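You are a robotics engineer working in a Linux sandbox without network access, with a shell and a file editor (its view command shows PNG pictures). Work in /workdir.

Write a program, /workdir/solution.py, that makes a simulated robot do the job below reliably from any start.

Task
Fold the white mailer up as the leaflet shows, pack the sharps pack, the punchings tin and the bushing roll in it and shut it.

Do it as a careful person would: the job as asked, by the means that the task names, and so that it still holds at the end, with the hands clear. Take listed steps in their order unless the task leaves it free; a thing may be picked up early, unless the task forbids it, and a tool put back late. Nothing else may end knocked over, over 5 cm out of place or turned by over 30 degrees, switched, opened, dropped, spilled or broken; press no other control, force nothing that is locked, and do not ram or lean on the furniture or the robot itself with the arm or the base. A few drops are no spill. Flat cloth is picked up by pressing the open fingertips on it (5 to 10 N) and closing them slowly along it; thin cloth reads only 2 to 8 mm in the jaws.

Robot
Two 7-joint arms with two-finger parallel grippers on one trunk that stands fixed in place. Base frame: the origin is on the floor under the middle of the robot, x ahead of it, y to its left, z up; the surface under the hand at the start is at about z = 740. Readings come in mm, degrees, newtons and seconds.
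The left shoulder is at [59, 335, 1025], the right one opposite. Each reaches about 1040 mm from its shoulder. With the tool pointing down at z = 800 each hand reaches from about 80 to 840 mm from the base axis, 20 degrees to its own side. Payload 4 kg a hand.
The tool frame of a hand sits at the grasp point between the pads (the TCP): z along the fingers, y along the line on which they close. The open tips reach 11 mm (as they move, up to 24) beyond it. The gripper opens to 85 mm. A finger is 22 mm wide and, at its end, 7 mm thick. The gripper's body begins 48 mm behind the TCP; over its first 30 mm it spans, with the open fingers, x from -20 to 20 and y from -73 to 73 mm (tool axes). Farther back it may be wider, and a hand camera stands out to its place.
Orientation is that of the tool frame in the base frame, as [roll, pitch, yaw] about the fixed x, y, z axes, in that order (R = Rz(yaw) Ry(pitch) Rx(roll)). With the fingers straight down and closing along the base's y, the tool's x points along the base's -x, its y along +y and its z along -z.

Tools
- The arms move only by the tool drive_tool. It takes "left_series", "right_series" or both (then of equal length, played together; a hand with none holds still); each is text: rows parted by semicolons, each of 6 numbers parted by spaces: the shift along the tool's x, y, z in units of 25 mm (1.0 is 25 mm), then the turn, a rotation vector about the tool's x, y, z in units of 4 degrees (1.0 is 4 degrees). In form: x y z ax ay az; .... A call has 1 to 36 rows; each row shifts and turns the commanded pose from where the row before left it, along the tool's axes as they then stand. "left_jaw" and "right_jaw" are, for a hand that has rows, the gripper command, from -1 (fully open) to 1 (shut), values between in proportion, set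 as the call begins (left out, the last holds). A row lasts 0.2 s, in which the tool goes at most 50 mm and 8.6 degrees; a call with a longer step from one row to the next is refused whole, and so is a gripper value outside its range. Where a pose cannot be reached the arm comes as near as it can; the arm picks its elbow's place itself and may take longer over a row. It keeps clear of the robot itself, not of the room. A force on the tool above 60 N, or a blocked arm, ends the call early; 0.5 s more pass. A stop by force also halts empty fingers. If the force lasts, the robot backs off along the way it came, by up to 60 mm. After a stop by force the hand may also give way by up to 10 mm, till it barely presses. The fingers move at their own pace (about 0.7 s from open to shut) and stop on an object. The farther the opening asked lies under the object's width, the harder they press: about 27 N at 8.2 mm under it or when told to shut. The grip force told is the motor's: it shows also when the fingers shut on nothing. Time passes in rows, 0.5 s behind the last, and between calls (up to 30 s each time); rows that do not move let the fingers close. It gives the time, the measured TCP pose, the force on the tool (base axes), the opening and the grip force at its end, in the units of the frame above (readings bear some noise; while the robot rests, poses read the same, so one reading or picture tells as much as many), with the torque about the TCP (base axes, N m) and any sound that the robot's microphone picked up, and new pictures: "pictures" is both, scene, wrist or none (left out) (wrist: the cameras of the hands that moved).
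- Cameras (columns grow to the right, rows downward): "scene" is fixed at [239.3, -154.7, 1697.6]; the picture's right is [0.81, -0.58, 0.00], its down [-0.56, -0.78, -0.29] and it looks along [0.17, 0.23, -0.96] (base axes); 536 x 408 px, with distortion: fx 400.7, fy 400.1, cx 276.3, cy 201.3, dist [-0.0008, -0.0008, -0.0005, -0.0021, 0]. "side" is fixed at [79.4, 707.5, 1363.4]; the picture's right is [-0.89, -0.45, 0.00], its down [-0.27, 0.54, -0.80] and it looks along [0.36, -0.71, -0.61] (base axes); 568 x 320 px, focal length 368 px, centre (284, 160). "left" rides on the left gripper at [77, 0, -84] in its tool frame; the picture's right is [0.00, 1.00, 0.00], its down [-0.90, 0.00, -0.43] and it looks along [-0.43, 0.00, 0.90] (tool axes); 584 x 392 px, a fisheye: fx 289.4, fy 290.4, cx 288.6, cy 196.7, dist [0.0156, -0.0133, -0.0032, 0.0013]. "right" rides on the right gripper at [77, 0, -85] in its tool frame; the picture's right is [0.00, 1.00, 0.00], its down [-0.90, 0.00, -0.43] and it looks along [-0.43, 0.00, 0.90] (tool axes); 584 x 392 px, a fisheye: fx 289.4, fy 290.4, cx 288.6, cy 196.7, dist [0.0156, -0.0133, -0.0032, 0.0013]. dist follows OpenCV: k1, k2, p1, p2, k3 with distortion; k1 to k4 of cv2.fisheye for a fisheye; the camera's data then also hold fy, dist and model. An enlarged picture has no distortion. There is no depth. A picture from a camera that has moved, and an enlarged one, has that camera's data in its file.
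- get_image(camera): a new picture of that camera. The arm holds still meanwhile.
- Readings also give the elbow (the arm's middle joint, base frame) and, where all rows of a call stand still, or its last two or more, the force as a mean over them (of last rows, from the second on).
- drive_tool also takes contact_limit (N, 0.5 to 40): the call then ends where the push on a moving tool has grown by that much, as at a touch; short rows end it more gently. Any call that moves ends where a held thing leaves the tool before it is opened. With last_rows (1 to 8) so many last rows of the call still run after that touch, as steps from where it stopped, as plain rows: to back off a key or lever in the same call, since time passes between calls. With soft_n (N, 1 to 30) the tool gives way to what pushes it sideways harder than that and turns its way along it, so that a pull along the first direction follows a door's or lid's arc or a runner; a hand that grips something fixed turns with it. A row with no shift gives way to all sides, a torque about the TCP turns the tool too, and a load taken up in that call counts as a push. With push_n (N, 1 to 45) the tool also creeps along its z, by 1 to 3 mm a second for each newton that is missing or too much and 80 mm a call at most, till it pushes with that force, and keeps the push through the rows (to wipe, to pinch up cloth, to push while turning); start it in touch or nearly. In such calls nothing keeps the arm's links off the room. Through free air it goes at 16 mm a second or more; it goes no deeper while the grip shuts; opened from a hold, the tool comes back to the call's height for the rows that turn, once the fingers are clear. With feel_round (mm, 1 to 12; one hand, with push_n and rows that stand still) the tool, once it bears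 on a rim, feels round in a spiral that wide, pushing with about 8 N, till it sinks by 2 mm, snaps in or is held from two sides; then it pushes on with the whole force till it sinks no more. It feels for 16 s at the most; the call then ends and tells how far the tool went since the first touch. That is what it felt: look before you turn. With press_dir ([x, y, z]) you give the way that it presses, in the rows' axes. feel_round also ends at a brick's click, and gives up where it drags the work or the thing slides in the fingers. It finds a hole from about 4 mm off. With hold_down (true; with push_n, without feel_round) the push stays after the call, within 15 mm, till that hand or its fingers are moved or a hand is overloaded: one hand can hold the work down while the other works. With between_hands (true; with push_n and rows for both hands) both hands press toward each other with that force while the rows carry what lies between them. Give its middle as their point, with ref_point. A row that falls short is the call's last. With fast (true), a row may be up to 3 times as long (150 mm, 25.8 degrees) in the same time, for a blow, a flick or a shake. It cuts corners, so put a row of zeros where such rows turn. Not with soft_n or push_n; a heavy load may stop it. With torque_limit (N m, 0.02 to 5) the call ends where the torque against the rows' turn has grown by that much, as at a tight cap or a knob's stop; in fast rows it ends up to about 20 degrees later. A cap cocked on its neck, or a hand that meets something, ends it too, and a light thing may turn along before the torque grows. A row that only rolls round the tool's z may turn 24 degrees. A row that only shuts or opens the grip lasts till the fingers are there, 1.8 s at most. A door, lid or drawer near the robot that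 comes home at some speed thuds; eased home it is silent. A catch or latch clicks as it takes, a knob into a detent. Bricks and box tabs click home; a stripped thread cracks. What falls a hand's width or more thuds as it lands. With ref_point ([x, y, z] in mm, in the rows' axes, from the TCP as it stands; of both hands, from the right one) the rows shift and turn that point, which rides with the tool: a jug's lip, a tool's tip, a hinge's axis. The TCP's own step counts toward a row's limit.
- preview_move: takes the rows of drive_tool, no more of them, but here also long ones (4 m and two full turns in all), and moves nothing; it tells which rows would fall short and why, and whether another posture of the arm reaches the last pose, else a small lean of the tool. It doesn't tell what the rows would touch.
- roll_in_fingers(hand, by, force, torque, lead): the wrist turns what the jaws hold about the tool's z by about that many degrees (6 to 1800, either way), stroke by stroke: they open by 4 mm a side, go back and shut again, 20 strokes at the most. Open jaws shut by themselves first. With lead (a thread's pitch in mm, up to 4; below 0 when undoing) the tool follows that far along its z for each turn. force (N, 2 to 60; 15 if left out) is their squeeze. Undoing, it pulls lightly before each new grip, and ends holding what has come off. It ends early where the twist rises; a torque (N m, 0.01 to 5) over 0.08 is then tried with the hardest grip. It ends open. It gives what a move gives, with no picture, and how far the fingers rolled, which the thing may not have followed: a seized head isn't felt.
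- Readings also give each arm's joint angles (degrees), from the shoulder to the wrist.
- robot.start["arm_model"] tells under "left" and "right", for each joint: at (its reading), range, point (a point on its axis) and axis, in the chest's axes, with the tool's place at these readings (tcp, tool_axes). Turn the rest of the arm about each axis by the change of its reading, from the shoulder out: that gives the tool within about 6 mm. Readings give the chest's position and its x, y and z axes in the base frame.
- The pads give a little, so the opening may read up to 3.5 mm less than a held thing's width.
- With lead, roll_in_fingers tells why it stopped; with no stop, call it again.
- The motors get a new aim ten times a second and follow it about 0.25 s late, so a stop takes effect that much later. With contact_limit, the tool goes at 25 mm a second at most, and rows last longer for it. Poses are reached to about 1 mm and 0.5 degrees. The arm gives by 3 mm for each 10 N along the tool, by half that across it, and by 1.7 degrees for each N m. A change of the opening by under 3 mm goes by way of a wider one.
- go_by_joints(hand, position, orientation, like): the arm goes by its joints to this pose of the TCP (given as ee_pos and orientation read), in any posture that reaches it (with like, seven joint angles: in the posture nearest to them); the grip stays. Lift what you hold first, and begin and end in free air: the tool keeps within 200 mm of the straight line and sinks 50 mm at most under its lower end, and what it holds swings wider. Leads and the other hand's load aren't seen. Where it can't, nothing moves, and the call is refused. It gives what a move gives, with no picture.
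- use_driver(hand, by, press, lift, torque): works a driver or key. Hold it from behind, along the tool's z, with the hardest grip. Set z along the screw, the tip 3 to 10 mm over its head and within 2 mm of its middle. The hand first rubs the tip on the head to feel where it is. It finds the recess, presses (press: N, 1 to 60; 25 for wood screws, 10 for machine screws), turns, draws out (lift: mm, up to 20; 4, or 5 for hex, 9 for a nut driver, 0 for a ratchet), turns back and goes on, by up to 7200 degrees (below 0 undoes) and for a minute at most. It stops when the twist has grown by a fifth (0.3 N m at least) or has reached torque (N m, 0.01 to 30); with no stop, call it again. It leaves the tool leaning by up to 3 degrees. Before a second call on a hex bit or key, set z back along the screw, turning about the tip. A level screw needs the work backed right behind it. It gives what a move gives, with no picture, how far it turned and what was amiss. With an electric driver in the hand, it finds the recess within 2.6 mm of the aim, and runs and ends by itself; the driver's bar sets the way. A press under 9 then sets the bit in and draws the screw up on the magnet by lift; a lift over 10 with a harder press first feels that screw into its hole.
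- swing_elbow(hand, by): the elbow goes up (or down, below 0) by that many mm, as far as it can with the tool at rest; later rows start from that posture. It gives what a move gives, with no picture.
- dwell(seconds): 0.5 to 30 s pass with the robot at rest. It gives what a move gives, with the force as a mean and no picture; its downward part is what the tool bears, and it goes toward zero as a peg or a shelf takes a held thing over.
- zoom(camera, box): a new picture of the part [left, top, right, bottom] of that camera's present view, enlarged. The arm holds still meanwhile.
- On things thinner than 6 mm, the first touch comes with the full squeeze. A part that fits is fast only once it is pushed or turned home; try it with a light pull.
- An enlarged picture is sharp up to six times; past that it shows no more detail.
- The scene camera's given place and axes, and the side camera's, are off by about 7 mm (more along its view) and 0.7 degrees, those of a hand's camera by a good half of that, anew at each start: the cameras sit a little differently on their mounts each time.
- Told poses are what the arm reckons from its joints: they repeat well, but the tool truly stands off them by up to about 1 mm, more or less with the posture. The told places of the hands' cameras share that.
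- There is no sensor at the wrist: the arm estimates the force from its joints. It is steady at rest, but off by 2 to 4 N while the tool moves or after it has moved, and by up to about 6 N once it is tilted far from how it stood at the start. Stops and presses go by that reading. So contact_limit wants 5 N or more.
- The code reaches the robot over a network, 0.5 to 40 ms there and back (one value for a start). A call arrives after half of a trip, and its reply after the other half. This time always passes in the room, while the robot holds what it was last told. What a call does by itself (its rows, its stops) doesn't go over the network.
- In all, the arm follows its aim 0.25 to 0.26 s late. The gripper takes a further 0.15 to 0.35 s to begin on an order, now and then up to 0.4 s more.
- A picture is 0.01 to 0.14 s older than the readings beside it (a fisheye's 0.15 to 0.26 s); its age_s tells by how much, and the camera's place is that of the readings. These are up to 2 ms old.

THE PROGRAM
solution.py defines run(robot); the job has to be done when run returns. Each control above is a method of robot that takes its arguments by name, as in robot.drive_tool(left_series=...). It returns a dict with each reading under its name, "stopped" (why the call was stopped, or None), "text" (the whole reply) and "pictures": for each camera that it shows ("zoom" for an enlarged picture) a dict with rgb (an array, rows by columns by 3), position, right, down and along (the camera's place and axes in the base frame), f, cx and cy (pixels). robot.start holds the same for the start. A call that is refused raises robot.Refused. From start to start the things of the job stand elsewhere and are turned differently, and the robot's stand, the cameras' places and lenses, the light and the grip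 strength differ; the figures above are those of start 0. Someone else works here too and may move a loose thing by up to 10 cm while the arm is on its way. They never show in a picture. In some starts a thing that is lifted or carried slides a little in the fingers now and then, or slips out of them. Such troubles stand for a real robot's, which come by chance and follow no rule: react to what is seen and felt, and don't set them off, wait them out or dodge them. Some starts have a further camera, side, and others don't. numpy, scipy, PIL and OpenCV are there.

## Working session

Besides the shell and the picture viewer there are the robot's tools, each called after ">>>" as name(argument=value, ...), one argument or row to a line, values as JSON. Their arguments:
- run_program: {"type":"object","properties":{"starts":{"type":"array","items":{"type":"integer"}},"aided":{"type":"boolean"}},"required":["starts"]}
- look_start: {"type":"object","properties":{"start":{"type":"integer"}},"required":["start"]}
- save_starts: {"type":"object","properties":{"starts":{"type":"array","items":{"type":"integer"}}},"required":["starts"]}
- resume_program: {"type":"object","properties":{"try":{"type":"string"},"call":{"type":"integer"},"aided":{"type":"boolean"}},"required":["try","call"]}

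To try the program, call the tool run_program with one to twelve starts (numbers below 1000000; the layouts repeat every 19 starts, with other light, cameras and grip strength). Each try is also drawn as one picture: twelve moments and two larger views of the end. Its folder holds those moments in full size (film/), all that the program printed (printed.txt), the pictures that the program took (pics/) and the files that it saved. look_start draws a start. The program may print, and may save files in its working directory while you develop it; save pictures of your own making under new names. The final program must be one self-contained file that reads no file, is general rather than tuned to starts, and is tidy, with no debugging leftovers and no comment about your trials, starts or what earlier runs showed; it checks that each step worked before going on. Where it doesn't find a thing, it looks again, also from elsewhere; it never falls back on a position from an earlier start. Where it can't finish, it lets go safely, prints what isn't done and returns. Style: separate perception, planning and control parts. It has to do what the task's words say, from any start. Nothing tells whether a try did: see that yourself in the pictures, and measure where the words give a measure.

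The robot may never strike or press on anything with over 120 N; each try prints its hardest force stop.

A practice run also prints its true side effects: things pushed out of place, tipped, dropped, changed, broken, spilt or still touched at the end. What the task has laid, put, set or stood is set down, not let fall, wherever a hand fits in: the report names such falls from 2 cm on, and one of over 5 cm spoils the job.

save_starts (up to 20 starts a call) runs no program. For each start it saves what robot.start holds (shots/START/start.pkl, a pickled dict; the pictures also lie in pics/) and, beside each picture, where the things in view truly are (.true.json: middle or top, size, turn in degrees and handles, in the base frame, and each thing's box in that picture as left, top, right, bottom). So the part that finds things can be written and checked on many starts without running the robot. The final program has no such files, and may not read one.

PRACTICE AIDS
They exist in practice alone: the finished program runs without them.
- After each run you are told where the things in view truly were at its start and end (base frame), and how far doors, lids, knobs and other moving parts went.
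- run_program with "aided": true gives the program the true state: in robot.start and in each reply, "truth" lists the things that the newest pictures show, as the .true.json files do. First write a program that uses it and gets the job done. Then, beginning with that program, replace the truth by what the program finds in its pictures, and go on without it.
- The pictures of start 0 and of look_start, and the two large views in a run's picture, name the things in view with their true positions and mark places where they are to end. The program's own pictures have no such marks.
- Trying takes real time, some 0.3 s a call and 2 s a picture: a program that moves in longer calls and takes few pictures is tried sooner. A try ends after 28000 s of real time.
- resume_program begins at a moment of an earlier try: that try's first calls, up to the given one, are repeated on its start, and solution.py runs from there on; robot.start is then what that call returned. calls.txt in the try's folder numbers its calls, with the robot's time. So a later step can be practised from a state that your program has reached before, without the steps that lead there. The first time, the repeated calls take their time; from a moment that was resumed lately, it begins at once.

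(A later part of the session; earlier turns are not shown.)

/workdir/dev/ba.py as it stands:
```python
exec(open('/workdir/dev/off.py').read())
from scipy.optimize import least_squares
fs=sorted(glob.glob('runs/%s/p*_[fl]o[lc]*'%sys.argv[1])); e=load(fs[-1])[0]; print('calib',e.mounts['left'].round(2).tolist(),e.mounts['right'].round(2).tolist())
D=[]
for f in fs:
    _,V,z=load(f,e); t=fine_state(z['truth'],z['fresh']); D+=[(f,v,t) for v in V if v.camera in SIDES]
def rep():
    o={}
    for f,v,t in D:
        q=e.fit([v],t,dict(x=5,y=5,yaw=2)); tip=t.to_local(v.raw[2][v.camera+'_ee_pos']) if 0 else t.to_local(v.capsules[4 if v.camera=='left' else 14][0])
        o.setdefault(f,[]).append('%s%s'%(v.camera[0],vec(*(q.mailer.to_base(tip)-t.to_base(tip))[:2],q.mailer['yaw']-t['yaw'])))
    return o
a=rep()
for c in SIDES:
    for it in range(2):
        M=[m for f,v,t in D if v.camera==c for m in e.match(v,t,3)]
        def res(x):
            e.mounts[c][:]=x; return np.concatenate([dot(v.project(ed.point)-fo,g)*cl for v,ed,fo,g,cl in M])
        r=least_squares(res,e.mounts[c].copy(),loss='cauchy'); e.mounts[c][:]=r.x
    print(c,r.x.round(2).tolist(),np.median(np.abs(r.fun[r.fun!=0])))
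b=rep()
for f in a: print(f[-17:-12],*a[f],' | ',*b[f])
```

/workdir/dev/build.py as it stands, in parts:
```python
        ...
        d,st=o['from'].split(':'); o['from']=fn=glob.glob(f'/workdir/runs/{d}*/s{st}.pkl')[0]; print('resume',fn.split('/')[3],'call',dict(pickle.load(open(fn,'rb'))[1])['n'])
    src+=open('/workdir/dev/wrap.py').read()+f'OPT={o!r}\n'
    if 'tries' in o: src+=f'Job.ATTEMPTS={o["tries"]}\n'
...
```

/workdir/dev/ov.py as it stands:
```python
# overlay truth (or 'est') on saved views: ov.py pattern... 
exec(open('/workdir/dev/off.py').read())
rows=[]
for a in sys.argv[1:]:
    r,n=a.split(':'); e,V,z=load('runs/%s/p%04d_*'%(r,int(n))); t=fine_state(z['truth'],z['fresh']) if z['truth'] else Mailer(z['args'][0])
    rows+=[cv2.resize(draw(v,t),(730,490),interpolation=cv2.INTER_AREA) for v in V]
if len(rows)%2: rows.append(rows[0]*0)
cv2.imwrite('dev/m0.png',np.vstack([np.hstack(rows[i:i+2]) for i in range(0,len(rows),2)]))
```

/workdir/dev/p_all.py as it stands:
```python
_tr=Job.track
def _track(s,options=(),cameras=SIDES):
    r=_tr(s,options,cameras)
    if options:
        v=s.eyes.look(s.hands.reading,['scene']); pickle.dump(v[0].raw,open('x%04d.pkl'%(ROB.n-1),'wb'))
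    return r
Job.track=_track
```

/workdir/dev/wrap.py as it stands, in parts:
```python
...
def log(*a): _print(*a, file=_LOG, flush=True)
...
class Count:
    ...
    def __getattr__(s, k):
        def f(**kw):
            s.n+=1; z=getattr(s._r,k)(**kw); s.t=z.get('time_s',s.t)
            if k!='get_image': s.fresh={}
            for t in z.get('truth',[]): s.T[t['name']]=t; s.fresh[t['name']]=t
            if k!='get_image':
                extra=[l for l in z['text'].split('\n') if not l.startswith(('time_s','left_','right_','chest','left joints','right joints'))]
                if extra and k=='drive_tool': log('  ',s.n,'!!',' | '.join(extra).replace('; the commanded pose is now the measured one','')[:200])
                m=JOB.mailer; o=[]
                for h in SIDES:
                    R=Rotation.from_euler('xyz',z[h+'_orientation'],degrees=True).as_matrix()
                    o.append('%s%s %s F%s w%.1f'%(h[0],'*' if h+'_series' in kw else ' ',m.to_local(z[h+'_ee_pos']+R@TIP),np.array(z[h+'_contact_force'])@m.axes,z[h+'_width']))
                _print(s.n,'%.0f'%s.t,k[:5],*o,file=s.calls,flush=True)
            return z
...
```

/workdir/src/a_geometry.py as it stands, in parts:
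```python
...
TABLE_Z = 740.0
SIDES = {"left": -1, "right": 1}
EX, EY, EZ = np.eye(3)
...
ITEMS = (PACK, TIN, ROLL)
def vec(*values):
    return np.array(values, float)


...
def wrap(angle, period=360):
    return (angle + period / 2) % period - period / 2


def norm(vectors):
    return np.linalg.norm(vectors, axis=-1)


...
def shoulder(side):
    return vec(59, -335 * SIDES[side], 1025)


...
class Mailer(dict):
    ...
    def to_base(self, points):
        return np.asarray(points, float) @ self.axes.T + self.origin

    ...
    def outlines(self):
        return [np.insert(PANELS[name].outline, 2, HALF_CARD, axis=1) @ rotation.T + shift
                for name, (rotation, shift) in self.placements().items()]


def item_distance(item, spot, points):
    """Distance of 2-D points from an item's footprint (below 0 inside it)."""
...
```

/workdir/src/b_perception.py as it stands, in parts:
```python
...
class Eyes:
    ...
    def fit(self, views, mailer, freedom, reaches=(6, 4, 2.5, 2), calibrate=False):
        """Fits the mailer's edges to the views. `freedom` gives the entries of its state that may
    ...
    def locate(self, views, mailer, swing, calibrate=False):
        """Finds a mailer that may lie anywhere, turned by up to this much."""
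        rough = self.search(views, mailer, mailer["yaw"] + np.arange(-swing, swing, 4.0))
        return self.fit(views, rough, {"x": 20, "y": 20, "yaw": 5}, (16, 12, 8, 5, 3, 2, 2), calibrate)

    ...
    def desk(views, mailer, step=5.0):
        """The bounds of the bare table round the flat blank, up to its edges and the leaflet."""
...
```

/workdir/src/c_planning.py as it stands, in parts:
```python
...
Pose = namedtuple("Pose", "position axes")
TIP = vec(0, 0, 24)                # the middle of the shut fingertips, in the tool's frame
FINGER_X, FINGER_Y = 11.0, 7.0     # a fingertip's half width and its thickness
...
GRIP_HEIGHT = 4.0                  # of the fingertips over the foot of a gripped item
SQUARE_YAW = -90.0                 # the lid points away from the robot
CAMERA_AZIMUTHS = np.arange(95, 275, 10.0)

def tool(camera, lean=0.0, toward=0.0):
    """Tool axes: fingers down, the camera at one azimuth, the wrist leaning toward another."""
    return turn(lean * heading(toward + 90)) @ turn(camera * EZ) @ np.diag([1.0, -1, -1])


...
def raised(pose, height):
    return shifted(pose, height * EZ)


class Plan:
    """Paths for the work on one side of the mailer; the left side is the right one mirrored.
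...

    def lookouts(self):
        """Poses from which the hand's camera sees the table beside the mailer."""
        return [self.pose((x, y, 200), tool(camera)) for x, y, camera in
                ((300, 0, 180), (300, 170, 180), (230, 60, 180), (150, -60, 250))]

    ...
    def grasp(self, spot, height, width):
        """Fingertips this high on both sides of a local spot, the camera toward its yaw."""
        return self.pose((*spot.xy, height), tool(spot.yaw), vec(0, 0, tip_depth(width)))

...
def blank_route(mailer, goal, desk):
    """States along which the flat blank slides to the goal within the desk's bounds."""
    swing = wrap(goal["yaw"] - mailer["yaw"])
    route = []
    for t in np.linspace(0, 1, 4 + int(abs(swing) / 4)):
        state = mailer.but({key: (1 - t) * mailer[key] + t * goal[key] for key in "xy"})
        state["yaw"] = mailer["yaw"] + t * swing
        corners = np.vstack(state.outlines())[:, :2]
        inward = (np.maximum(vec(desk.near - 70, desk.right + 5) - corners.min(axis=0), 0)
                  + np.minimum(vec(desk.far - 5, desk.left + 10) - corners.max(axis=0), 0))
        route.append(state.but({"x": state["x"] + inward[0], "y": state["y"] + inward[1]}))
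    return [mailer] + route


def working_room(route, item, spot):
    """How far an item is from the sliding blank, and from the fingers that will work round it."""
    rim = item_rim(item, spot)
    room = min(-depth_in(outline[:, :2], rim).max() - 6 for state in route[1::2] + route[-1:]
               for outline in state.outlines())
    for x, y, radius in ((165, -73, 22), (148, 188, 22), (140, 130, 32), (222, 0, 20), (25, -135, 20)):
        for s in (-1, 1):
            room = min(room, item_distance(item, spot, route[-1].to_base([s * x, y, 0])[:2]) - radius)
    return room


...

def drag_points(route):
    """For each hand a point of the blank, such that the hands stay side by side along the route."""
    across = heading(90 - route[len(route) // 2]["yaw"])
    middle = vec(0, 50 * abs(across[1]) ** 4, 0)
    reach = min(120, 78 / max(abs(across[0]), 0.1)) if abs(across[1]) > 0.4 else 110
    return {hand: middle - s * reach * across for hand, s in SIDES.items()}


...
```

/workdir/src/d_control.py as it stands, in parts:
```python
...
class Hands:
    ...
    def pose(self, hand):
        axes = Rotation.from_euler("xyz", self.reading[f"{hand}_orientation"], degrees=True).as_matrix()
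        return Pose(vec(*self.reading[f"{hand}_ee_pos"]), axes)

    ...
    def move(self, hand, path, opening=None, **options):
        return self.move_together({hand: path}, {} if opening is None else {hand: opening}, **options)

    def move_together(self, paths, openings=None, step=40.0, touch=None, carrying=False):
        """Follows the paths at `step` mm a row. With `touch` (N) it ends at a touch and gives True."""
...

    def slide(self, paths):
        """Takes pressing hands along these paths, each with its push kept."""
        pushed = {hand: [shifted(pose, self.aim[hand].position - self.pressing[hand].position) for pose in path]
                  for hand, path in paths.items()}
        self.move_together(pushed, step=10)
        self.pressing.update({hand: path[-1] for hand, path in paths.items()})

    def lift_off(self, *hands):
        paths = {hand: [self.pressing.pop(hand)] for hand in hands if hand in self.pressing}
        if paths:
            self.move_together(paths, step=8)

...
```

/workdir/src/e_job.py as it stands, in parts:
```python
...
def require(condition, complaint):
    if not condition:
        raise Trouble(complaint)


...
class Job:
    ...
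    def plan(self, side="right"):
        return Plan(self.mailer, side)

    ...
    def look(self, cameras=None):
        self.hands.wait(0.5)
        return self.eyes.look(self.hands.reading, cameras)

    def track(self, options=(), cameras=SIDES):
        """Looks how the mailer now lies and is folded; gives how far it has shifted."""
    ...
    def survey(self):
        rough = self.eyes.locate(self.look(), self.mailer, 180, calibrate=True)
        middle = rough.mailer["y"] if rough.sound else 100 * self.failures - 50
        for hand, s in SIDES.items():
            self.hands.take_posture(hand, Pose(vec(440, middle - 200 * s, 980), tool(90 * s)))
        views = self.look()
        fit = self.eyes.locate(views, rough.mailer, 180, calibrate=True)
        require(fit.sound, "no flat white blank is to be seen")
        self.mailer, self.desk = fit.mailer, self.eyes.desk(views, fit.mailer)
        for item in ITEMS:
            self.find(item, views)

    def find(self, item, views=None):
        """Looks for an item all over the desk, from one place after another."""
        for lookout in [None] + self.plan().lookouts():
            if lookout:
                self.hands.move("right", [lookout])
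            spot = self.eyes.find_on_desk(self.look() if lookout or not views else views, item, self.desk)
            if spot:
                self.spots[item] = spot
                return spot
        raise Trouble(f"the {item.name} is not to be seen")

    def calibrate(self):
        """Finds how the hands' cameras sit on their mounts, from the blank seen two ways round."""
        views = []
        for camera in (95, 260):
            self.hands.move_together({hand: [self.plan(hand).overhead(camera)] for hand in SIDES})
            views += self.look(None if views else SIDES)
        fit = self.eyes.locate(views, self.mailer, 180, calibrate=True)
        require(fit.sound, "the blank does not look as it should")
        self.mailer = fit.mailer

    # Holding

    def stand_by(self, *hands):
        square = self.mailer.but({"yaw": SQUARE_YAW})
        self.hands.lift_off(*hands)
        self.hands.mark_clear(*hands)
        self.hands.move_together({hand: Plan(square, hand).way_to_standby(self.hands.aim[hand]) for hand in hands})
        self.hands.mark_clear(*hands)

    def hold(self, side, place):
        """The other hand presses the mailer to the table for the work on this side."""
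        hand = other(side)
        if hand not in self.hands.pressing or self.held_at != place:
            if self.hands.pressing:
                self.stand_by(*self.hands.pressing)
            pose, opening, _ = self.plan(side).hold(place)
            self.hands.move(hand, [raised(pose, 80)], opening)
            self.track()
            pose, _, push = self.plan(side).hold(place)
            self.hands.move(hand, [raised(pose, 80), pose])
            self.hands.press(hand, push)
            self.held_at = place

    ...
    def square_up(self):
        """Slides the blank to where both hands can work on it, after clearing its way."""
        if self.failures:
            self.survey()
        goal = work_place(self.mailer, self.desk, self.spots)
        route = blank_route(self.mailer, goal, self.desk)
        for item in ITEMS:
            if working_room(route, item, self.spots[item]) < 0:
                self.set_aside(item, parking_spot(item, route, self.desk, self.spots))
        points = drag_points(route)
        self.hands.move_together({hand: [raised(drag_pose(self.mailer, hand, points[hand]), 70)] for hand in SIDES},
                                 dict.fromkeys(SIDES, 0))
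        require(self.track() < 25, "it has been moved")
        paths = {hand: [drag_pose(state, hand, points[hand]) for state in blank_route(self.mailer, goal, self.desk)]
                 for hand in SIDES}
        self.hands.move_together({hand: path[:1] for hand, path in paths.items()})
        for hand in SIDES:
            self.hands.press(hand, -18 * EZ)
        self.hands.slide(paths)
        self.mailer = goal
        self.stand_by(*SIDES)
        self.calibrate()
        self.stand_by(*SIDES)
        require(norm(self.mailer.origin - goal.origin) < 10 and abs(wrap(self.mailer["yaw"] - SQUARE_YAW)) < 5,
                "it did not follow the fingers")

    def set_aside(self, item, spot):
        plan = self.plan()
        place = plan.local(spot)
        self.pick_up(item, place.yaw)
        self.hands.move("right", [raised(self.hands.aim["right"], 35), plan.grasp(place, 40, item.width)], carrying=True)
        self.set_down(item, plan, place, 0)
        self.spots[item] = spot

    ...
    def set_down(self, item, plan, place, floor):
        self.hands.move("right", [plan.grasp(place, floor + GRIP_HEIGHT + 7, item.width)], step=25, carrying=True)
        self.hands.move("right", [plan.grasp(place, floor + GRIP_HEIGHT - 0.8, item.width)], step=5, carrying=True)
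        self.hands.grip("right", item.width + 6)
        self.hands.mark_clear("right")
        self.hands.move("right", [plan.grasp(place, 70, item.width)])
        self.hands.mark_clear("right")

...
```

```bash
cd /workdir; cut -c1-120 runs/038_start15/log.txt | head -9; grep -v find_ runs/038_start9/log.txt | cut -c1-150 | tail -9; grep -v find_ runs/038_start4/log.txt | cut -c1-90 | sed -n '6,8p';  awk '$1>=43 && $1<=52' runs/038_start9/moves.txt;  awk '$1>=30 && $1<=38' runs/038_start4/moves.txt
```

```text
== 0 find the mailer and the things
   5 loc 0.92/938 [483.8   0.7 -27.3] e [-1.2 -3.3 -0.3]
   12 loc 0.95/729 [483.2   3.9 -27.4] e [-1.8 -0.1 -0.4]
   12 find_on_desk sharps pack (array([ 682.5, -240. ]), 0) score 0.44 e [-6.5  4. ] 0
   12 find_on_desk punchings tin None score 0.06 e [387.0, -170.0, 749.0] 0
   13 !! right hand out of reach, approached as far as the arm can: row 8 (row 8: joint 4 at its end (1 is at the should
PRINT Could not find the mailer and the things: an arm could not go on (approached as far as the arm can: row 8 (row 8: 
   22 loc 0.95/942 [484.2   2.1 -27.5] e [-0.8 -1.9 -0.5]
   29 loc 0.95/734 [483.1   3.8 -27.4] e [-1.9 -0.2 -0.4]
   89 !! stops so far: 1, the hardest at 60 N | stopped in row 8 (right hand): the force on the tool passed its limit at 60 N (the readings are from a
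PRINT Could not lay the blank square: an arm could not go on (stopped in row 8 (right hand): the force on the tool passed its limit at 60 N (the readi
   90 !! stops so far: 1, the hardest at 60 N
   91 !! stops so far: 1, the hardest at 60 N
   92 !! stops so far: 1, the hardest at 60 N
   93 !! stops so far: 1, the hardest at 60 N
   94 !! stops so far: 1, the hardest at 60 N
   95 !! stops so far: 1, the hardest at 60 N
   -> False n 95 t131 cpu11
   41 fol 0.77/286 [319.6 160.6 -63.6] e [ 0.6 -1.4  0.4]
   60 loc 0.93/1178 [349.2 154.4 -73.8] e [ 0.2 -0.6  0.2]
PRINT Could not lay the blank square: it did not follow the fingers
43 59 drive l* [-70.4 113.   11. ] F[ 0.4 -1.  -0.1] w0.0 r* [ 71.6 -65.7  11.6] F[0.9 1.1 0.9] w0.0
44 60 drive l* [-70.4 113.    6.8] F[-1.5  1.2 20.3] w0.0 r  [ 71.2 -65.8  11.8] F[0.3 0.9 0.5] w0.0
45 61 drive l* [-70.4 113.    6.8] F[-1.  -1.1 19.1] w0.0 r  [ 71.3 -65.8  11.8] F[0.2 1.  0.5] w0.0
46 62 drive l  [-70.3 113.    6.9] F[-0.8 -1.4 18.5] w0.0 r* [ 71.6 -66.    7.8] F[-3.1 -1.9 10.7] w0.0
47 63 drive l  [-70.3 113.    6.9] F[-0.5 -1.6 18.4] w0.0 r* [ 71.6 -66.    7.8] F[-1.6 -1.  14.6] w0.0
48 63 drive l  [-70.3 113.    6.9] F[-0.4 -1.6 18.5] w0.0 r* [ 71.6 -66.    7.8] F[ 1.7  1.2 14.8] w0.0
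49 70 drive l* [77.2 51.   6.9] F[ 0.5  5.8 10.4] w0.0 r* [-142.7  -12.9    7.3] F[ 2.1 -8.7 18.6] w0.0
50 71 drive l* [-59.1 122.3  12.1] F[-0.2 -0.7 -1.5] w0.0 r* [ 56.8 -75.6  12. ] F[ 0.7  0.5 -0.4] w0.0
51 74 drive l* [-191.1  -28.9  110.7] F[-0.3  0.6  0. ] w0.0 r* [188.9 -29.9 109.5] F[ 0.6  0.2 -0.3] w0.0
52 77 drive l* [-115.8   40.7  140.6] F[ 0.5  0.1 -0.4] w0.0 r* [114.8  40.6 139.9] F[-1.3 -0.6 -2. ] w0.0
31 36 drive l  [-127.5  196.3  216.4] F[-0.3 -0.2  0.1] w85.2 r* [243.4 101.    0.5] F[1.8 0.2 2.5] w72.4
32 38 drive l  [-127.5  196.3  216.4] F[-0.1 -0.3  0.3] w85.2 r* [243.6 101.1   0.7] F[1.7 0.5 2. ] w47.6
33 40 drive l  [-127.5  196.2  216.3] F[-0.2  0.1 -0.4] w85.2 r* [ 189.1 -149.8   36.6] F[1.5 1.2 1.2] w47.6
34 41 drive l  [-127.5  196.3  216.4] F[ 0.3  0.3 -0.4] w85.2 r* [ 187.9 -149.5    7.6] F[1.2 1.2 0.7] w47.6
35 42 drive l  [-127.5  196.3  216.3] F[ 0.1  0.2 -0.5] w85.2 r* [ 188.  -149.1    0.6] F[2.8 1.5 3.1] w47.6
36 43 drive l  [-127.5  196.3  216.4] F[-0.1 -0.5  0.2] w85.2 r* [ 188.2 -149.2   -0.4] F[2.1 1.5 1.2] w54.4
37 44 drive l  [-127.4  196.3  216.3] F[ 0.1 -0.3 -1.6] w85.2 r* [ 188.5 -149.1   66.7] F[ 0.9  1.6 -0.8] w54.4
38 47 drive l* [-97.5  23.5  80.7] F[-0.5 -0.5 -0.8] w0.0 r* [ 96.7 -22.4  80.9] F[1.1 1.9 1. ] w0.0
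```

```bash
cd /workdir; awk '$1>=83 && $1<=90' runs/038_start9/moves.txt; grep -m1 "passed its" runs/038_start9/log.txt; grep " loc \| fol " runs/038_start9/log.txt | tail -4; ls runs/038_start9/film | tail -4
```

```text
83 110 drive l* [-73.6  41.3   6.9] F[ 0.3 -1.6 16.1] w0.0 r  [ 73.  -35.1  11.6] F[-0.7  1.8  1.3] w0.0
84 111 drive l* [-73.6  41.2   6.8] F[-2.1 -0.1 18.9] w0.0 r  [ 72.9 -35.2  11.5] F[-0.9  1.9  1.7] w0.0
85 112 drive l* [-73.6  41.2   6.8] F[-0.6  0.1 18.7] w0.0 r  [ 73.  -35.1  11.6] F[-0.5  1.8  1.7] w0.0
86 113 drive l  [-73.6  41.2   6.8] F[-0.5  0.2 18.1] w0.0 r* [ 73.4 -35.1   7.3] F[-1.7 -5.3 13.3] w0.0
87 113 drive l  [-73.6  41.2   6.8] F[-0.5  0.3 18.6] w0.0 r* [ 73.4 -35.1   7.4] F[-2.   0.3 15.4] w0.0
88 114 drive l  [-73.6  41.2   6.8] F[-0.2  0.3 18.6] w0.0 r* [ 73.4 -35.1   7.4] F[-0.3  1.6 16.2] w0.0
89 116 drive l* [-74.2  51.1   7.5] F[-0.4 -0.7  2.3] w0.0 r* [ 54.2 -51.5   8. ] F[ 0.8 -0.5  0.3] w0.0
90 117 drive l* [-73.8  51.8   7.5] F[ 0.2 -1.1  1.2] w0.0 r  [ 53.9 -51.3   8. ] F[ 0.5 -1.1  0. ] w0.0
   89 !! stops so far: 1, the hardest at 60 N | stopped in row 8 (right hand): the force on the tool passed its limit at 60 N (the readings are from after the stop)
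   61 loc 0.89/1203 [444.1 150.8 -32.1] e [-0.9  0.8 -0.1]
   69 loc 0.91/821 [441.2 151.8 -32.4] e [-3.8  1.8 -0.4]
   76 loc 0.91/758 [439.1 152.  -32.5] e [-5.9  2.  -0.5]
   80 fol 0.71/238 [440.3 151.1 -31.9] e [-4.7  1.1  0.1]
08_93s.png
09_107s.png
10_122s.png
11_131s.png
```

```bash
cd /workdir; python - <<'E'
p='/workdir/src/c_planning.py'; s=open(p).read()
a=s.index('def drag_points')
s=s[:a]+'''def cage_corners(route):
    """For each hand a notch of the blank (as signs of X and Y), so that the two lie diagonally
    opposite and the hands keep to their own sides along the route."""
    def spread(signs):
        return min(-(state.axes @ (NOTCH * signs))[1] for state in route)

    signs = max((vec(x, y, 0) for x in (1, -1) for y in (-1, 1)), key=spread)
    return {hand: s * signs for hand, s in SIDES.items()}


def cage_pose(state, hand, signs, gap, height=0.0):
    """The shut fingers in the notch between an ear and a side, this far from both edges."""
    lean = np.clip((norm(state.to_base(NOTCH * signs)[:2] - shoulder(hand)[:2]) - 670) / 5, 0, 15)
    inward = 90 + 90 * signs[0]
    point = (NOTCH + (gap, gap + FINGER_Y, 0)) * signs + height * EZ
    return Plan(state, "right").pose(point, tool(inward, lean, inward), TIP + FINGER_X * EX)


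def lookouts(mailer, desk):
    """Poses from which the right hand's camera sees the desk, or clears the fixed cameras' view."""
    places = [(desk.far - 130, desk.right + 110), (max(desk.near + 100, 340), desk.right + 60),
              (mailer["x"], mailer["y"] - 150), (mailer["x"] + 150, mailer["y"] - 220)]
    return [Pose(vec(x, y, TABLE_Z + 230), tool(90)) for x, y in places]
'''
a=s.index('    def lookouts'); b=s.index('    def hold(')
s=s[:a]+s[b:]
s=s.replace('''CAMERA_AZIMUTHS =''','''NOTCH = vec(144, 60.4, 0)          # between an ear's end and a side of the flat blank
CAMERA_AZIMUTHS =''')
s=s.replace('swing = wrap(goal["yaw"] - mailer["yaw"])','swing = np.clip(wrap(goal["yaw"] - mailer["yaw"]), -110, 110)')
s=s.replace('''               for outline in state.outlines())
''','''               for outline in state.outlines())
    for state in route:
        for signs in cage_corners(route[:1] + route[-1:]).values():
            room = min(room, item_distance(item, spot, state.to_base((NOTCH + 18) * signs)[:2]) - 20)
''')
open(p,'w').write(s)
p='/workdir/src/e_job.py'; s=open(p).read()
a=s.index('        points = drag_points'); b=s.index('    def set_aside')
s=s[:a]+'''        self.slide_blank(goal, cage_corners(route))
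        views = self.calibrate()
        self.stand_by(*SIDES)
        require(norm(self.mailer.origin - goal.origin) < 10 and abs(wrap(self.mailer["yaw"] - SQUARE_YAW)) < 5,
                "it did not follow the fingers")
        for item in ITEMS:
            require(working_room([self.mailer], item, self.find(item, views)) > -8, f"the {item.name} is in the way")
        self.stand_by("right")

    def slide_blank(self, goal, corners):
        def cage(states, *gap_and_height):
            return {hand: [cage_pose(state, hand, corners[hand], *gap_and_height) for state in states] for hand in SIDES}

        self.hands.move_together(cage([self.mailer], 10, 80), dict.fromkeys(SIDES, 0))
        require(self.track() < 25, "it has been moved")
        route = blank_route(self.mailer, goal, self.desk)
        self.hands.move_together(cage(route[:1], 10, 10))
        self.hands.move_together(cage(route[:1], 10), step=6)
        self.hands.move_together(cage(route, 1.5), step=10)
        self.hands.move_together(cage(route[-1:], 7, 2), step=6)
        self.mailer = route[-1]
        self.stand_by(*SIDES)

'''+s[b:]
s=s.replace('''        require(fit.sound, "the blank does not look as it should")
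        self.mailer = fit.mailer
''','''        require(fit.sound, "the blank does not look as it should")
        self.mailer = fit.mailer
        return views
''')
s=s.replace('[None] + self.plan().lookouts()','[None] + lookouts(self.mailer, self.desk)')
s=s.replace('''        rough = self.eyes.locate(self.look(), self.mailer''','''        first_views = self.look()
        rough = self.eyes.locate(first_views, self.mailer''').replace('''self.eyes.desk(views, fit.mailer)
        for item in ITEMS:
            self.find(item, views)''','''self.eyes.desk(first_views + views, fit.mailer)
        for item in ITEMS:
            self.find(item, first_views + views)''')
s=s.replace('''            self.hands.move(hand, [raised(pose, 80), pose])
''','''            self.hands.move(hand, [raised(pose, 65)])
            self.lower(hand, pose)
''').replace('''    def hold(self''','''    def lower(self, hand, pose, **options):
        require(not self.hands.move(hand, [pose], touch=12, **options), "the hand met something on its way down")

    def hold(self''').replace('''self.hands.move("right", [plan.grasp(place, floor + GRIP_HEIGHT + 7, item.width)], step=25, carrying=True)''','''self.lower("right", plan.grasp(place, floor + GRIP_HEIGHT + 7, item.width), carrying=True)''')
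open(p,'w').write(s)
p='/workdir/src/d_control.py'; s=open(p).read()
a=s.index('    def slide'); b=s.index('    def lift_off')
s=s[:a]+s[b:]
open(p,'w').write(s)
p='/workdir/dev/wrap.py'; s=open(p).read()
s=s.replace("'right joints'))]","'right joints','stops so far'))]")
open(p,'w').write(s)
E
python dev/dry.py 9 15 18 2>&1 | grep "square\|pics\|Error"; python dev/build.py fix=1 tries=2 patch=p_all.py
```

```text
9 lay the blank square 269 689
9 t 511.4999999999987 pics 122
```

>>> run_program(
  starts=[4,9,15],
  aided=true,
)

```text
start 4: the program ran to its end; ended at 562 s after 386 calls; force stops 0; side effects: none; picture: runs/039_start4/film.png
truly, at the start (base frame, mm): white mailer middle [319.0, 162.0, 741.0], turned -64.0 degrees; sharps pack middle [500.0, -91.0, 748.0], turned -3.0 degrees; white mailer inside top [323.0, 164.0, 743.0], turned -64.0 degrees; punchings tin middle [576.0, 47.0, 749.0], turned -41.0 degrees; bushing roll middle [611.0, -81.0, 748.0], turned -70.0 degrees; small cleaner bottle middle [487.0, -450.0, 786.0], turned -90.0 degrees; care kit case middle [417.0, -245.0, 754.0], turned -90.0 degrees; polish bottle middle [497.0, -540.0, 791.0], turned -90.0 degrees; white mailer lid middle [476.0, 239.0, 741.0], turned to -0.0 degrees (shut 90.0, open 0.0); white mailer left lid wing middle [431.0, 333.0, 741.0], turned to 0.0 degrees (shut 90.0, open 0.0); humidity gauge middle [347.0, -450.0, 755.0], turned -90.0 degrees; white mailer tuck flap middle [550.0, 276.0, 741.0], turned to -0.0 degrees (shut 90.0, open 0.0); white mailer back wall middle [398.0, 201.0, 741.0], turned to -0.0 degrees (shut 90.0, open 0.0); oil bottle middle [392.0, -535.0, 780.0], turned -90.0 degrees; white mailer left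 back ear middle [346.0, 305.0, 741.0], turned to 0.0 degrees (shut 90.0, open 0.0); white mailer right lid wing middle [523.0, 147.0, 741.0], turned to 0.0 degrees (shut 90.0, open 0.0)
truly, at the end (base frame, mm): white mailer middle [375.0, 156.0, 741.0], turned -87.0 degrees; sharps pack middle [500.0, -91.0, 748.0], turned -3.0 degrees; white mailer inside top [379.0, 157.0, 743.0], turned -87.0 degrees; punchings tin middle [271.0, -76.0, 749.0], turned -43.0 degrees; bushing roll middle [611.0, -81.0, 748.0], turned -70.0 degrees; white mailer right wall top middle [381.0, 29.0, 791.0], turned to 57.9 degrees (shut 90.0, open 0.0); white mailer right inner wall middle [380.0, 56.0, 805.0], turned to 46.8 degrees (shut 90.0, open 0.0); white mailer left wall top middle [371.0, 247.0, 800.0], turned to 82.2 degrees (shut 90.0, open 0.0); white mailer right outer wall middle [380.0, 45.0, 765.0], turned to 52.0 degrees (shut 90.0, open 0.0); white mailer right front ear middle [345.0, 65.0, 771.0], turned to 89.3 degrees (shut 90.0, open 0.0); white mailer left outer wall middle [371.0, 250.0, 771.0], turned to 89.5 degrees (shut 90.0, open 0.0); white mailer left front ear middle [337.0, 245.0, 771.0], turned to 89.5 degrees (shut 90.0, open 0.0); white mailer left inner wall middle [371.0, 243.0, 772.0], turned to 97.1 degrees (shut 90.0, open 0.0); white mailer left lid wing middle [464.0, 264.0, 850.0], turned to 0.2 degrees (shut 90.0, open 0.0); white mailer left back ear middle [406.0, 248.0, 771.0], turned to 89.5 degrees (shut 90.0, open 0.0); white mailer right lid wing middle [469.0, 58.0, 852.0], turned to 12.4 degrees (shut 90.0, open 0.0)
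truly, parts that move: white mailer lid turns from 90 (shut) to 0 (open) degrees: -0 at the start, -52.1 to 0.4 on the way, -27.3 at the end; white mailer left lid wing turns from 90 (shut) to 0 (open) degrees: 0 at the start, 0 to 0.3 on the way, 0.2 at the end; white mailer tuck flap turns from 90 (shut) to 0 (open) degrees: -0 at the start, -0 to 0.3 on the way, 0.3 at the end; white mailer back wall turns from 90 (shut) to 0 (open) degrees: -0 at the start, -0 to 146.3 on the way, 86.2 at the end; white mailer left back ear turns from 90 (shut) to 0 (open) degrees: 0 at the start, -12.1 to 155 on the way, 89.5 at the end; white mailer right lid wing turns from 90 (shut) to 0 (open) degrees: 0 at the start, -0.1 to 75.1 on the way, 12.4 at the end; white mailer left outer wall turns from 90 (shut) to 0 (open) degrees: -0 at the start, -0 to 90.4 on the way, 89.5 at the end; white mailer right inner wall turns from 90 (shut) to 0 (open) degrees: 0 at the start, 0 to 81.6 on the way, 46.8 at the end
Not done: roll and lock the right side

start 9: the program ran to its end; ended at 431 s after 270 calls; force stops 0; side effects: none; picture: runs/039_start9/film.png
truly, at the start (base frame, mm): white mailer middle [474.0, 165.0, 741.0], turned 17.0 degrees; sharps pack middle [455.0, -66.0, 748.0], turned 65.0 degrees; white mailer inside top [473.0, 169.0, 743.0], turned 17.0 degrees; punchings tin middle [327.0, -44.0, 749.0], turned -98.0 degrees; bushing roll middle [355.0, -129.0, 748.0], turned 38.0 degrees; care kit case middle [467.0, -295.0, 754.0], turned -90.0 degrees; white mailer back wall middle [448.0, 249.0, 741.0], turned to -0.0 degrees (shut 90.0, open 0.0); white mailer lid middle [423.0, 332.0, 741.0], turned to -0.0 degrees (shut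 90.0, open 0.0); white mailer front wall middle [500.0, 81.0, 741.0], turned to 0.0 degrees (shut 90.0, open 0.0); white mailer right back ear middle [560.0, 282.0, 741.0], turned to 0.0 degrees (shut 90.0, open 0.0); white mailer right lid wing middle [521.0, 363.0, 741.0], turned to 0.0 degrees (shut 90.0, open 0.0); white mailer left front ear middle [389.0, 48.0, 741.0], turned to -0.0 degrees (shut 90.0, open 0.0); white mailer left lid wing middle [324.0, 302.0, 741.0], turned to 0.0 degrees (shut 90.0, open 0.0); white mailer left back ear middle [338.0, 214.0, 741.0], turned to 0.0 degrees (shut 90.0, open 0.0); white mailer tuck flap middle [398.0, 411.0, 741.0], turned to -0.0 degrees (shut 90.0, open 0.0); white mailer right outer wall middle [591.0, 201.0, 741.0], turned to -0.0 degrees (shut 90.0, open 0.0)
truly, at the end (base frame, mm): white mailer middle [409.0, 180.0, 741.0], turned -89.0 degrees; sharps pack middle [513.0, -100.0, 748.0], turned 0.0 degrees; white mailer inside top [413.0, 180.0, 743.0], turned -89.0 degrees; punchings tin middle [327.0, -44.0, 749.0], turned -98.0 degrees; bushing roll middle [355.0, -129.0, 748.0], turned 38.0 degrees; white mailer left wall top middle [407.0, 308.0, 790.0], turned to 58.3 degrees (shut 90.0, open 0.0); white mailer left inner wall middle [408.0, 280.0, 803.0], turned to 50.2 degrees (shut 90.0, open 0.0); white mailer right inner wall middle [411.0, -7.0, 742.0], turned to -0.0 degrees (shut 90.0, open 0.0); white mailer right wall top middle [411.0, 25.0, 742.0], turned to -0.0 degrees (shut 90.0, open 0.0); white mailer left outer wall middle [407.0, 291.0, 764.0], turned to 51.9 degrees (shut 90.0, open 0.0); white mailer right front ear middle [376.0, 90.0, 770.0], turned to 91.7 degrees (shut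 90.0, open 0.0); white mailer right outer wall middle [410.0, 58.0, 742.0], turned to 0.1 degrees (shut 90.0, open 0.0); white mailer left front ear middle [374.0, 270.0, 770.0], turned to 89.3 degrees (shut 90.0, open 0.0); white mailer right back ear middle [446.0, 91.0, 772.0], turned to 91.7 degrees (shut 90.0, open 0.0); white mailer left back ear middle [444.0, 271.0, 772.0], turned to 88.9 degrees (shut 90.0, open 0.0); white mailer right lid wing middle [507.0, 79.0, 849.0], turned to 12.8 degrees (shut 90.0, open 0.0)
truly, parts that move: white mailer back wall turns from 90 (shut) to 0 (open) degrees: -0 at the start, -0 to 149.3 on the way, 83.2 at the end; white mailer lid turns from 90 (shut) to 0 (open) degrees: -0 at the start, -55.7 to -0 on the way, -29.6 at the end; white mailer front wall turns from 90 (shut) to 0 (open) degrees: 0 at the start, 0 to 148.7 on the way, 87.8 at the end; white mailer right back ear turns from 90 (shut) to 0 (open) degrees: 0 at the start, -38.2 to 157 on the way, 91.7 at the end; white mailer right lid wing turns from 90 (shut) to 0 (open) degrees: 0 at the start, -0.1 to 77.9 on the way, 12.8 at the end; white mailer left front ear turns from 90 (shut) to 0 (open) degrees: -0 at the start, -35.4 to 154.7 on the way, 89.3 at the end; white mailer left lid wing turns from 90 (shut) to 0 (open) degrees: 0 at the start, 0 to 0.3 on the way, 0.2 at the end; white mailer left back ear turns from 90 (shut) to 0 (open) degrees: 0 at the start, -17.5 to 152.6 on the way, 88.9 at the end
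Not done: roll and lock the left side

start 15: the program ran to its end; ended at 81 s after 80 calls; force stops 0; side effects: none; picture: runs/039_start15/film.png
truly, at the start (base frame, mm): white mailer middle [485.0, 4.0, 741.0], turned -27.0 degrees; sharps pack middle [689.0, -244.0, 748.0], turned -179.0 degrees; white mailer inside top [487.0, 7.0, 743.0], turned -27.0 degrees; punchings tin middle [387.0, -170.0, 749.0], turned 72.0 degrees; bushing roll middle [341.0, -241.0, 748.0], turned 88.0 degrees; care kit case middle [467.0, -395.0, 754.0], turned -90.0 degrees; small cleaner bottle middle [537.0, -600.0, 786.0], turned -90.0 degrees; humidity gauge middle [397.0, -600.0, 755.0], turned -90.0 degrees; white mailer back wall middle [525.0, 82.0, 741.0], turned to -0.0 degrees (shut 90.0, open 0.0); white mailer right front ear middle [548.0, -127.0, 741.0], turned to -0.0 degrees (shut 90.0, open 0.0); white mailer right back ear middle [628.0, 27.0, 741.0], turned to 0.0 degrees (shut 90.0, open 0.0); white mailer lid middle [565.0, 159.0, 741.0], turned to -0.0 degrees (shut 90.0, open 0.0); white mailer right outer wall middle [593.0, -53.0, 741.0], turned to -0.0 degrees (shut 90.0, open 0.0); white mailer right lid wing middle [657.0, 112.0, 741.0], turned to 0.0 degrees (shut 90.0, open 0.0); white mailer left back ear middle [421.0, 134.0, 741.0], turned to 0.0 degrees (shut 90.0, open 0.0); white mailer right wall top middle [622.0, -67.0, 741.0], turned to 0.0 degrees (shut 90.0, open 0.0)
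truly, at the end (base frame, mm): white mailer middle [485.0, 4.0, 741.0], turned -27.0 degrees; sharps pack middle [689.0, -244.0, 748.0], turned -179.0 degrees; white mailer inside top [487.0, 7.0, 743.0], turned -27.0 degrees; punchings tin middle [387.0, -170.0, 749.0], turned 72.0 degrees; bushing roll middle [341.0, -241.0, 748.0], turned 88.0 degrees; white mailer left lid wing middle [474.0, 207.0, 741.0], turned to 0.0 degrees (shut 90.0, open 0.0); white mailer left back ear middle [421.0, 134.0, 741.0], turned to 0.0 degrees (shut 90.0, open 0.0); white mailer right front ear middle [548.0, -127.0, 741.0], turned to -0.0 degrees (shut 90.0, open 0.0); white mailer lid middle [565.0, 159.0, 741.0], turned to -0.0 degrees (shut 90.0, open 0.0); white mailer front wall middle [444.0, -74.0, 741.0], turned to 0.0 degrees (shut 90.0, open 0.0); white mailer back wall middle [525.0, 82.0, 741.0], turned to -0.0 degrees (shut 90.0, open 0.0); white mailer tuck flap middle [603.0, 232.0, 741.0], turned to -0.0 degrees (shut 90.0, open 0.0); white mailer left outer wall middle [376.0, 60.0, 741.0], turned to -0.0 degrees (shut 90.0, open 0.0); white mailer left wall top middle [347.0, 75.0, 741.0], turned to 0.0 degrees (shut 90.0, open 0.0); white mailer left inner wall middle [319.0, 89.0, 741.0], turned to 0.0 degrees (shut 90.0, open 0.0); care kit case middle [467.0, -395.0, 754.0], turned -90.0 degrees
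truly, parts that move: white mailer back wall turns from 90 (shut) to 0 (open) degrees: -0 at the start, -0 to -0 on the way, -0 at the end; white mailer right front ear turns from 90 (shut) to 0 (open) degrees: -0 at the start, -0 to -0 on the way, -0 at the end; white mailer right back ear turns from 90 (shut) to 0 (open) degrees: 0 at the start, 0 to 0 on the way, 0 at the end; white mailer lid turns from 90 (shut) to 0 (open) degrees: -0 at the start, -0 to -0 on the way, -0 at the end; white mailer right outer wall turns from 90 (shut) to 0 (open) degrees: -0 at the start, -0 to -0 on the way, -0 at the end; white mailer right lid wing turns from 90 (shut) to 0 (open) degrees: 0 at the start, 0 to 0 on the way, 0 at the end; white mailer left back ear turns from 90 (shut) to 0 (open) degrees: 0 at the start, 0 to 0 on the way, 0 at the end; white mailer right wall top turns from 90 (shut) to 0 (open) degrees: 0 at the start, 0 to 0 on the way, 0 at the end
Not done: find the mailer and the things
```

```bash
cd /workdir; cat > dev/lg.sh <<'E'
# compact log: lg.sh RUN [fromstep]
sed -n "/^== ${2:-0} /,\$p" /workdir/runs/$1/log.txt | grep -v -- '-> True' | sed -E 's/ +/ /g; s/^ ([0-9]+) (fol|loc) ([^ ]+) \[[^]]*\]/\1 \3/; s/stopped in row ([0-9]+) \((.)[a-z]+ hand\): the held thing left the tool/held \2\1/; s/array//; s/\[ /[/g' | cut -c1-170
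E
sh dev/lg.sh 039_start9 1 | grep -v "find_\|OVERRIDE" | awk 'NF>6 || !/^[0-9]/'
```

```text
== 1 lay the blank square
== 2 fold up the front wall
65 0.72/204 e [-0.8 0.9 0.9] F=26(28)
74 0.86/277 e [-0.7 0.8 0.7] F=87(88) LFe=-16(-15) RFe=-15(-15)
== 3 fold up the back wall
97 0.81/233 e [-0.5 -2.1 0.9] Rw=36(37)
122 0.92/393 e [0.2 0.5 0.8] B=83(82) lid=-32(-31) LBe=-17(-18) RBe=-18 Rw=12
== 4 fold in the right back ear
146 0.91/172 e [-0.4 0.9 0.7] RBe=93(92)
== 5 fold in the right front ear
159 0.91/186 e [-0.3 1.2 0.8] RFe=92(92)
== 6 fold in the left front ear
166 0.83/211 e [0.3 1. 0. ]
174 0.77/110 e [-0.1 0. 1. ]
184 0.81/153 e [0.1 -0.1 1. ] LFe=90(90)
== 7 fold in the left back ear
197 0.86/166 e [-0.4 0.4 0.2] LBe=90(89)
== 8 roll and lock the left side
PRINT Could not roll and lock the left side: its edge slipped off the finger
230 0.74/136 e [-0.3 2.8 0.3] Lo=16
 242 !! held l1
 245 !! held l1
265 0.84/141 e [0.4 1.6 0.2] Lo=53 Lt=57(58) Li=25(50)
PRINT Could not roll and lock the left side: its tabs did not catch
 -> False n 270 t431 cpu2
```

```bash
cd /workdir; cat > dev/mv.sh <<'E'
# mv.sh RUN from to hand(l|r)
awk -v a=$2 -v b=$3 '$1>=a && $1<=b && $3!="dwell"' /workdir/runs/$1/moves.txt | sed -E 's/ +/ /g; s/\[ /[/g' | if [ $4 = l ]; then sed -E 's/ [0-9]+ drive//; s/ r.? ?\[.*//'; else sed -E 's/ [0-9]+ drive l.* w[0-9.]+ r/ r/'; fi
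E
sh dev/lg.sh 039_start9 8 | head -4; sh dev/mv.sh 039_start9 201 203 l;  sh dev/mv.sh 039_start9 237 259 l; sh dev/lg.sh 039_start4 8 | grep -v "held"
```

```text
== 8 roll and lock the left side
201 0.92/178 e [-0.3 2.7 0.3]
207 0.69/127 e [0.4 3.6 0.5]
PRINT Could not roll and lock the left side: its edge slipped off the finger
202 l* [-168.9 -75.4 8.4] F[2.2 0.3 0.8] w0.0
203 l* [-133.8 -62.8 44.3] F[-0.2 1.1 0. ] w0.0
237 l* [-75.9 -0.4 47. ] F[-0.7 0.6 2.5] w43.3
238 l* [-72.7 -0.1 44.7] F[-0.5 0.9 1.5] w43.3
239 l* [-72.3 -0.4 44.5] F[1.8 1.2 2. ] w39.2
240 l* [-73.7 -0.4 41.6] F[1.8 1.8 2. ] w39.6
241 l* [-74.3 -0.4 41.3] F[1.7 0.1 2.6] w34.8
242 l* [-75.9 -0. 38.4] F[1.2 0.7 2. ] w49.2
243 l* [-76.7 -0.4 37.2] F[0.1 -0. 4.6] w34.4
244 l* [-78.8 -0.4 36.7] F[-2.6 1.1 3.1] w30.0
245 l* [-79.2 -0.1 34.2] F[1. 0.7 1.7] w40.7
246 l* [-81.4 0.6 32. ] F[0.1 0.6 5.2] w29.6
247 l* [-84. 0.5 31.9] F[-6.2 1. 2.9] w23.7
248 l* [-84.3 1. 27.9] F[-2.2 -0.3 5.3] w22.9
249 l* [-85.5 1.2 27.4] F[-3.2 1.3 4.5] w20.7
250 l* [-86.4 1.1 27.6] F[2. 1.6 8.3] w20.0
251 l* [-86.6 1.1 27.6] F[1.6 1.5 8.3] w19.6
252 l* [-86.6 1.1 27.6] F[1. 0.9 8.9] w19.6
253 l* [-86.7 0.6 28.2] F[1.4 -0.4 1.4] w19.2
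254 l* [-87.4 0.9 28.5] F[-0.7 -2.3 0. ] w17.8
255 l* [-87.1 0.8 28. ] F[1.4 2.9 0.9] w18.5
256 l* [-87.8 1. 28.2] F[-1.4 1.7 0.5] w16.6
257 l* [-87.7 1. 28.6] F[-0.2 0.8 2.2] w17.0
258 l* [-88. 1. 28.7] F[-2.2 0.7 3.2] w16.3
259 l* [-88.2 1.1 28.5] F[2. 1. 0.3] w15.9
== 8 roll and lock the left side
198 0.97/180 e [2.1 5.2 0.6]
204 0.95/171 e [2.8 5. 0.4] Lo=13
238 0.81/144 e [-0.8 1.9 0.2] Lo=53 Lt=57(54) Li=49(50)
PRINT Could not roll and lock the left side: its tabs did not catch
247 0.60/173 e [1.3 1.8 0.2] B=85(82)
 275 !! heard: click, click
281 0.69/151 e [0.5 -0.1 1.4] Lo=90(90) Lt=86(82) Li=93(97)
== 9 roll and lock the right side
288 0.78/217 e [-0.5 -0.9 0.3] Li=93(97)
296 0.80/175 e [-1. -1.9 0.3] Li=93(97)
302 0.77/158 e [-0.8 -1. 0.6] Li=93(97) Ro=14
338 0.79/155 e [-0.1 1.7 0.2] Li=93(97) Ro=50 Rt=57(58) Ri=49(41)
PRINT Could not roll and lock the right side: its tabs did not catch
347 0.65/207 e [0.8 1.9 -0.1] Li=93(97) Ri=49(41)
381 0.81/156 e [0. 2.2 0.3] Li=93(97)
PRINT Could not roll and lock the right side: its tabs did not catch
 -> False n 386 t562 cpu2
```

```bash
cd /workdir; grep '!!' runs/039_start4/log.txt | awk '{printf "%s ",$1}'; echo; paste <(sh dev/mv.sh 039_start4 209 232 l) <(sh dev/mv.sh 039_start4 255 276 l) | column -t -s$'\t'; grep -h "^w[0-9]\| r1[0-9][0-9] \|ease\|again" runs/029*/log.txt runs/030*/log.txt | sed -E 's/ +/ /g' | tail -24
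```

```text
218 261 275 312 315 318 
w0 t284.6 90.0 71.4 108.7 tab [86.8 4.2] tip [90.7 -0.5 28.2] F [-0.3 -0.7 7.5] w 9.3 g 28.1
w8 t286.5 89.7 77.6 102.7 tab [86.8 3.5] tip [90.9 -0.5 28.1] F [ 0. -2.2 -0.6] w 9.6 g 24.0
w0 t287.4 89.7 77.6 102.7 tab [86.8 3.5] tip [90.9 -0.5 28.1] F [ 0.8 -2.7 -0.9] w 9.6 g 23.6
w12 t288.9 89.6 78.1 101.0 tab [85.6 3.5] tip [90.9 -0.4 28. ] F [-0.4 0.6 -0.2] w 12.5 g 0.1
w0 t290.2 89.7 78.7 101.7 tab [86.8 3.4] tip [91. -0.8 28.1] F [-0.7 -1.5 -0.8] w 9.6 g 40.2
w16 t291.7 89.6 79.3 99.9 tab [85.6 3.3] tip [87.6 -0.4 25.8] F [ 0.5 1.4 -0.1] w 16.5 g 0.0
w0 t293.1 90.0 80.0 100.4 tab [86.8 3.2] tip [90.7 -0.7 25.9] F [ 1.9 -0.2 1.2] w 9.6 g 41.1
w20 t294.6 89.6 80.1 99.1 tab [85.6 3.2] tip [85.8 -0.6 25.7] F [-0.4 1.8 0.9] w 20.3 g 0.6
w24 t224.1 90.4 99.3 52.8 tab [59.5 7.3] tip [82.6 0.3 28.7] F [ 1.1 -0.9 5.4] w 24.4 g 2.6
w18 t225.5 89.6 98.3 61.1 tab [66.2 4.9] tip [84.8 0.8 26.6] F [-1.5 -0.5 6.3] w 21.2 g 9.6
w13 t226.5 89.0 95.2 66.1 tab [68. 4.8] tip [85.7 1. 27. ] F [-3.8 -0.1 5.6] w 20.0 g 26.4
w8 t227.9 88.8 83.6 82.9 tab [73. 4.8] tip [87.2 0.9 28.2] F [-2.3 -0.1 4.8] w 17.1 g 32.6
w0 t228.9 88.9 81.1 86.6 tab [74.2 4.8] tip [87.6 0.9 28.3] F [-2.8 1. 2.5] w 16.5 g 30.0
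ease t230.3 88.9 80.7 87.1 tab [74.3 4.8] tip [87.6 -0.5 27.4] F [-3.5 -0.5 0.2] w 16.8 g 3.4
again t231.7 90.0 70.2 109.9 tab [86.8 4.3] tip [90.8 -0.2 28.2] F [ 1.1 -1.9 3.1] w 9.3 g 26.6
52 r112 r [72.5 0.1 43. ] F[0.5 0.3 3. ] w43.2
53 r124 r [74.2 0.7 39.5] F[-0.2 0.1 2.5] w39.7
54 r136 r [75.7 0.2 35.3] F[-1.2 0.6 3.9] w39.7
55 r148 r [80. 0.7 32.4] F[ 0.1 -0.4 5.1] w28.7
w24 t285.9 89.5 97.3 56.0 tab [60.6 7.5] tip [82.4 0.6 28.5] F [-0.1 0.3 2.3] w 24.4 g 2.1
w18 t287.3 89.0 96.7 64.1 tab [67.5 4.8] tip [84.6 0.8 26.5] F [-1.2 -0.7 2.7] w 20.9 g 8.9
w13 t288.8 88.9 89.5 74.2 tab [70.3 4.8] tip [85.5 0.5 27.1] F [-3.7 0.8 3.6] w 18.8 g 23.1
w8 t290.3 89.3 72.8 100.1 tab [79.6 4.6] tip [87.9 0.8 28.6] F [-3.4 0.8 2.9] w 13.6 g 20.1
w0 t291.7 89.9 71.3 108.8 tab [86.8 4.2] tip [89.8 0.7 28.6] F [-0.7 0.4 3.3] w 9.3 g 40.8bash: column: command not found
```

```bash
cd /workdir
python dev/ba.py 039_start4 > /tmp/a; head -3 /tmp/a; sed -n '7p;9p;12p;17p;21p;25,26p' /tmp/a;  python dev/ba.py 039_start9 > /tmp/b; head -3 /tmp/b; sed -n '7p;25p' /tmp/b; python dev/ov.py 039_start4:198
```

```text
calib [0.09, 0.05, -0.88, -1.28, -1.23, 3.18] [-0.14, 0.16, -0.9, -0.84, -0.03, -5.6]
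left [0.11, 0.09, -0.24, -3.63, -1.4, 2.75] 0.7392849839894062
right [-0.19, -0.13, -0.27, -0.62, -0.98, -6.8] 0.687741874459509
p0044 l[-1.3 -0.1  0.7] r[ 1.8 -1.5  0.6] l[-1.3  1.2  0.6] r[ 1.9 -1.6  0.7]  |  l[-0.1  1.3  0. ] r[ 2.  -0.8  0. ] l[-0.8 -0.2  0. ] r[ 0.4 -2.1  0. ]
p0057 r[-0.  -1.2  0.8]  |  r[-0.8 -1.5  0.1]
p0079 l[-0.7 -1.8  0.7] r[ 2.  -1.7  0.8]  |  l[0.5 0.2 0. ] r[ 0.4 -1.3  0.2]
p0127 l[-2.7 -0.7  0.7] r[ 1.9 -1.4  0.7]  |  l[-0.3 -1.1  0.1] r[ 0.5 -0.9  0.1]
p0156 l[-2.1  0.   0.8] r[ 1.7 -1.1  0.7]  |  l[ 0.  -0.2  0.3] r[-0.1  0.2 -0. ]
p0184 l[-3.9  0.1  0.9]  |  l[-0.9 -0.4  0.2]
p0194 l[-3.4  0.   0.7] r[1.3 0.  0.3]  |  l[-0.2 -0.6 -0. ] r[-0.2 -0.4 -0.3]
calib [0.1, 0.03, -0.46, -1.87, -2.51, 2.56] [0.17, 0.81, -0.4, 5.19, -0.14, 2.86]
left [0.25, -0.0, -0.22, -2.7, -1.66, 1.6] 0.6263592236878849
right [0.24, 0.63, -0.1, 5.64, 0.4, 2.04] 0.529192548216045
p0045 l[-0.8  1.4  0.3] r[ 0.6 -0.   0.3] l[-0.7  1.   0.2] r[ 0.6 -0.1  0.2]  |  l[-0.4  2.   0.1] r[ 0.3  0.2 -0. ] l[-0.3  0.2 -0. ] r[ 0.2 -0.3 -0.1]
p0187 l[-2.   0.2  0.5]  |  l[-0.6  0.3  0.3]
```

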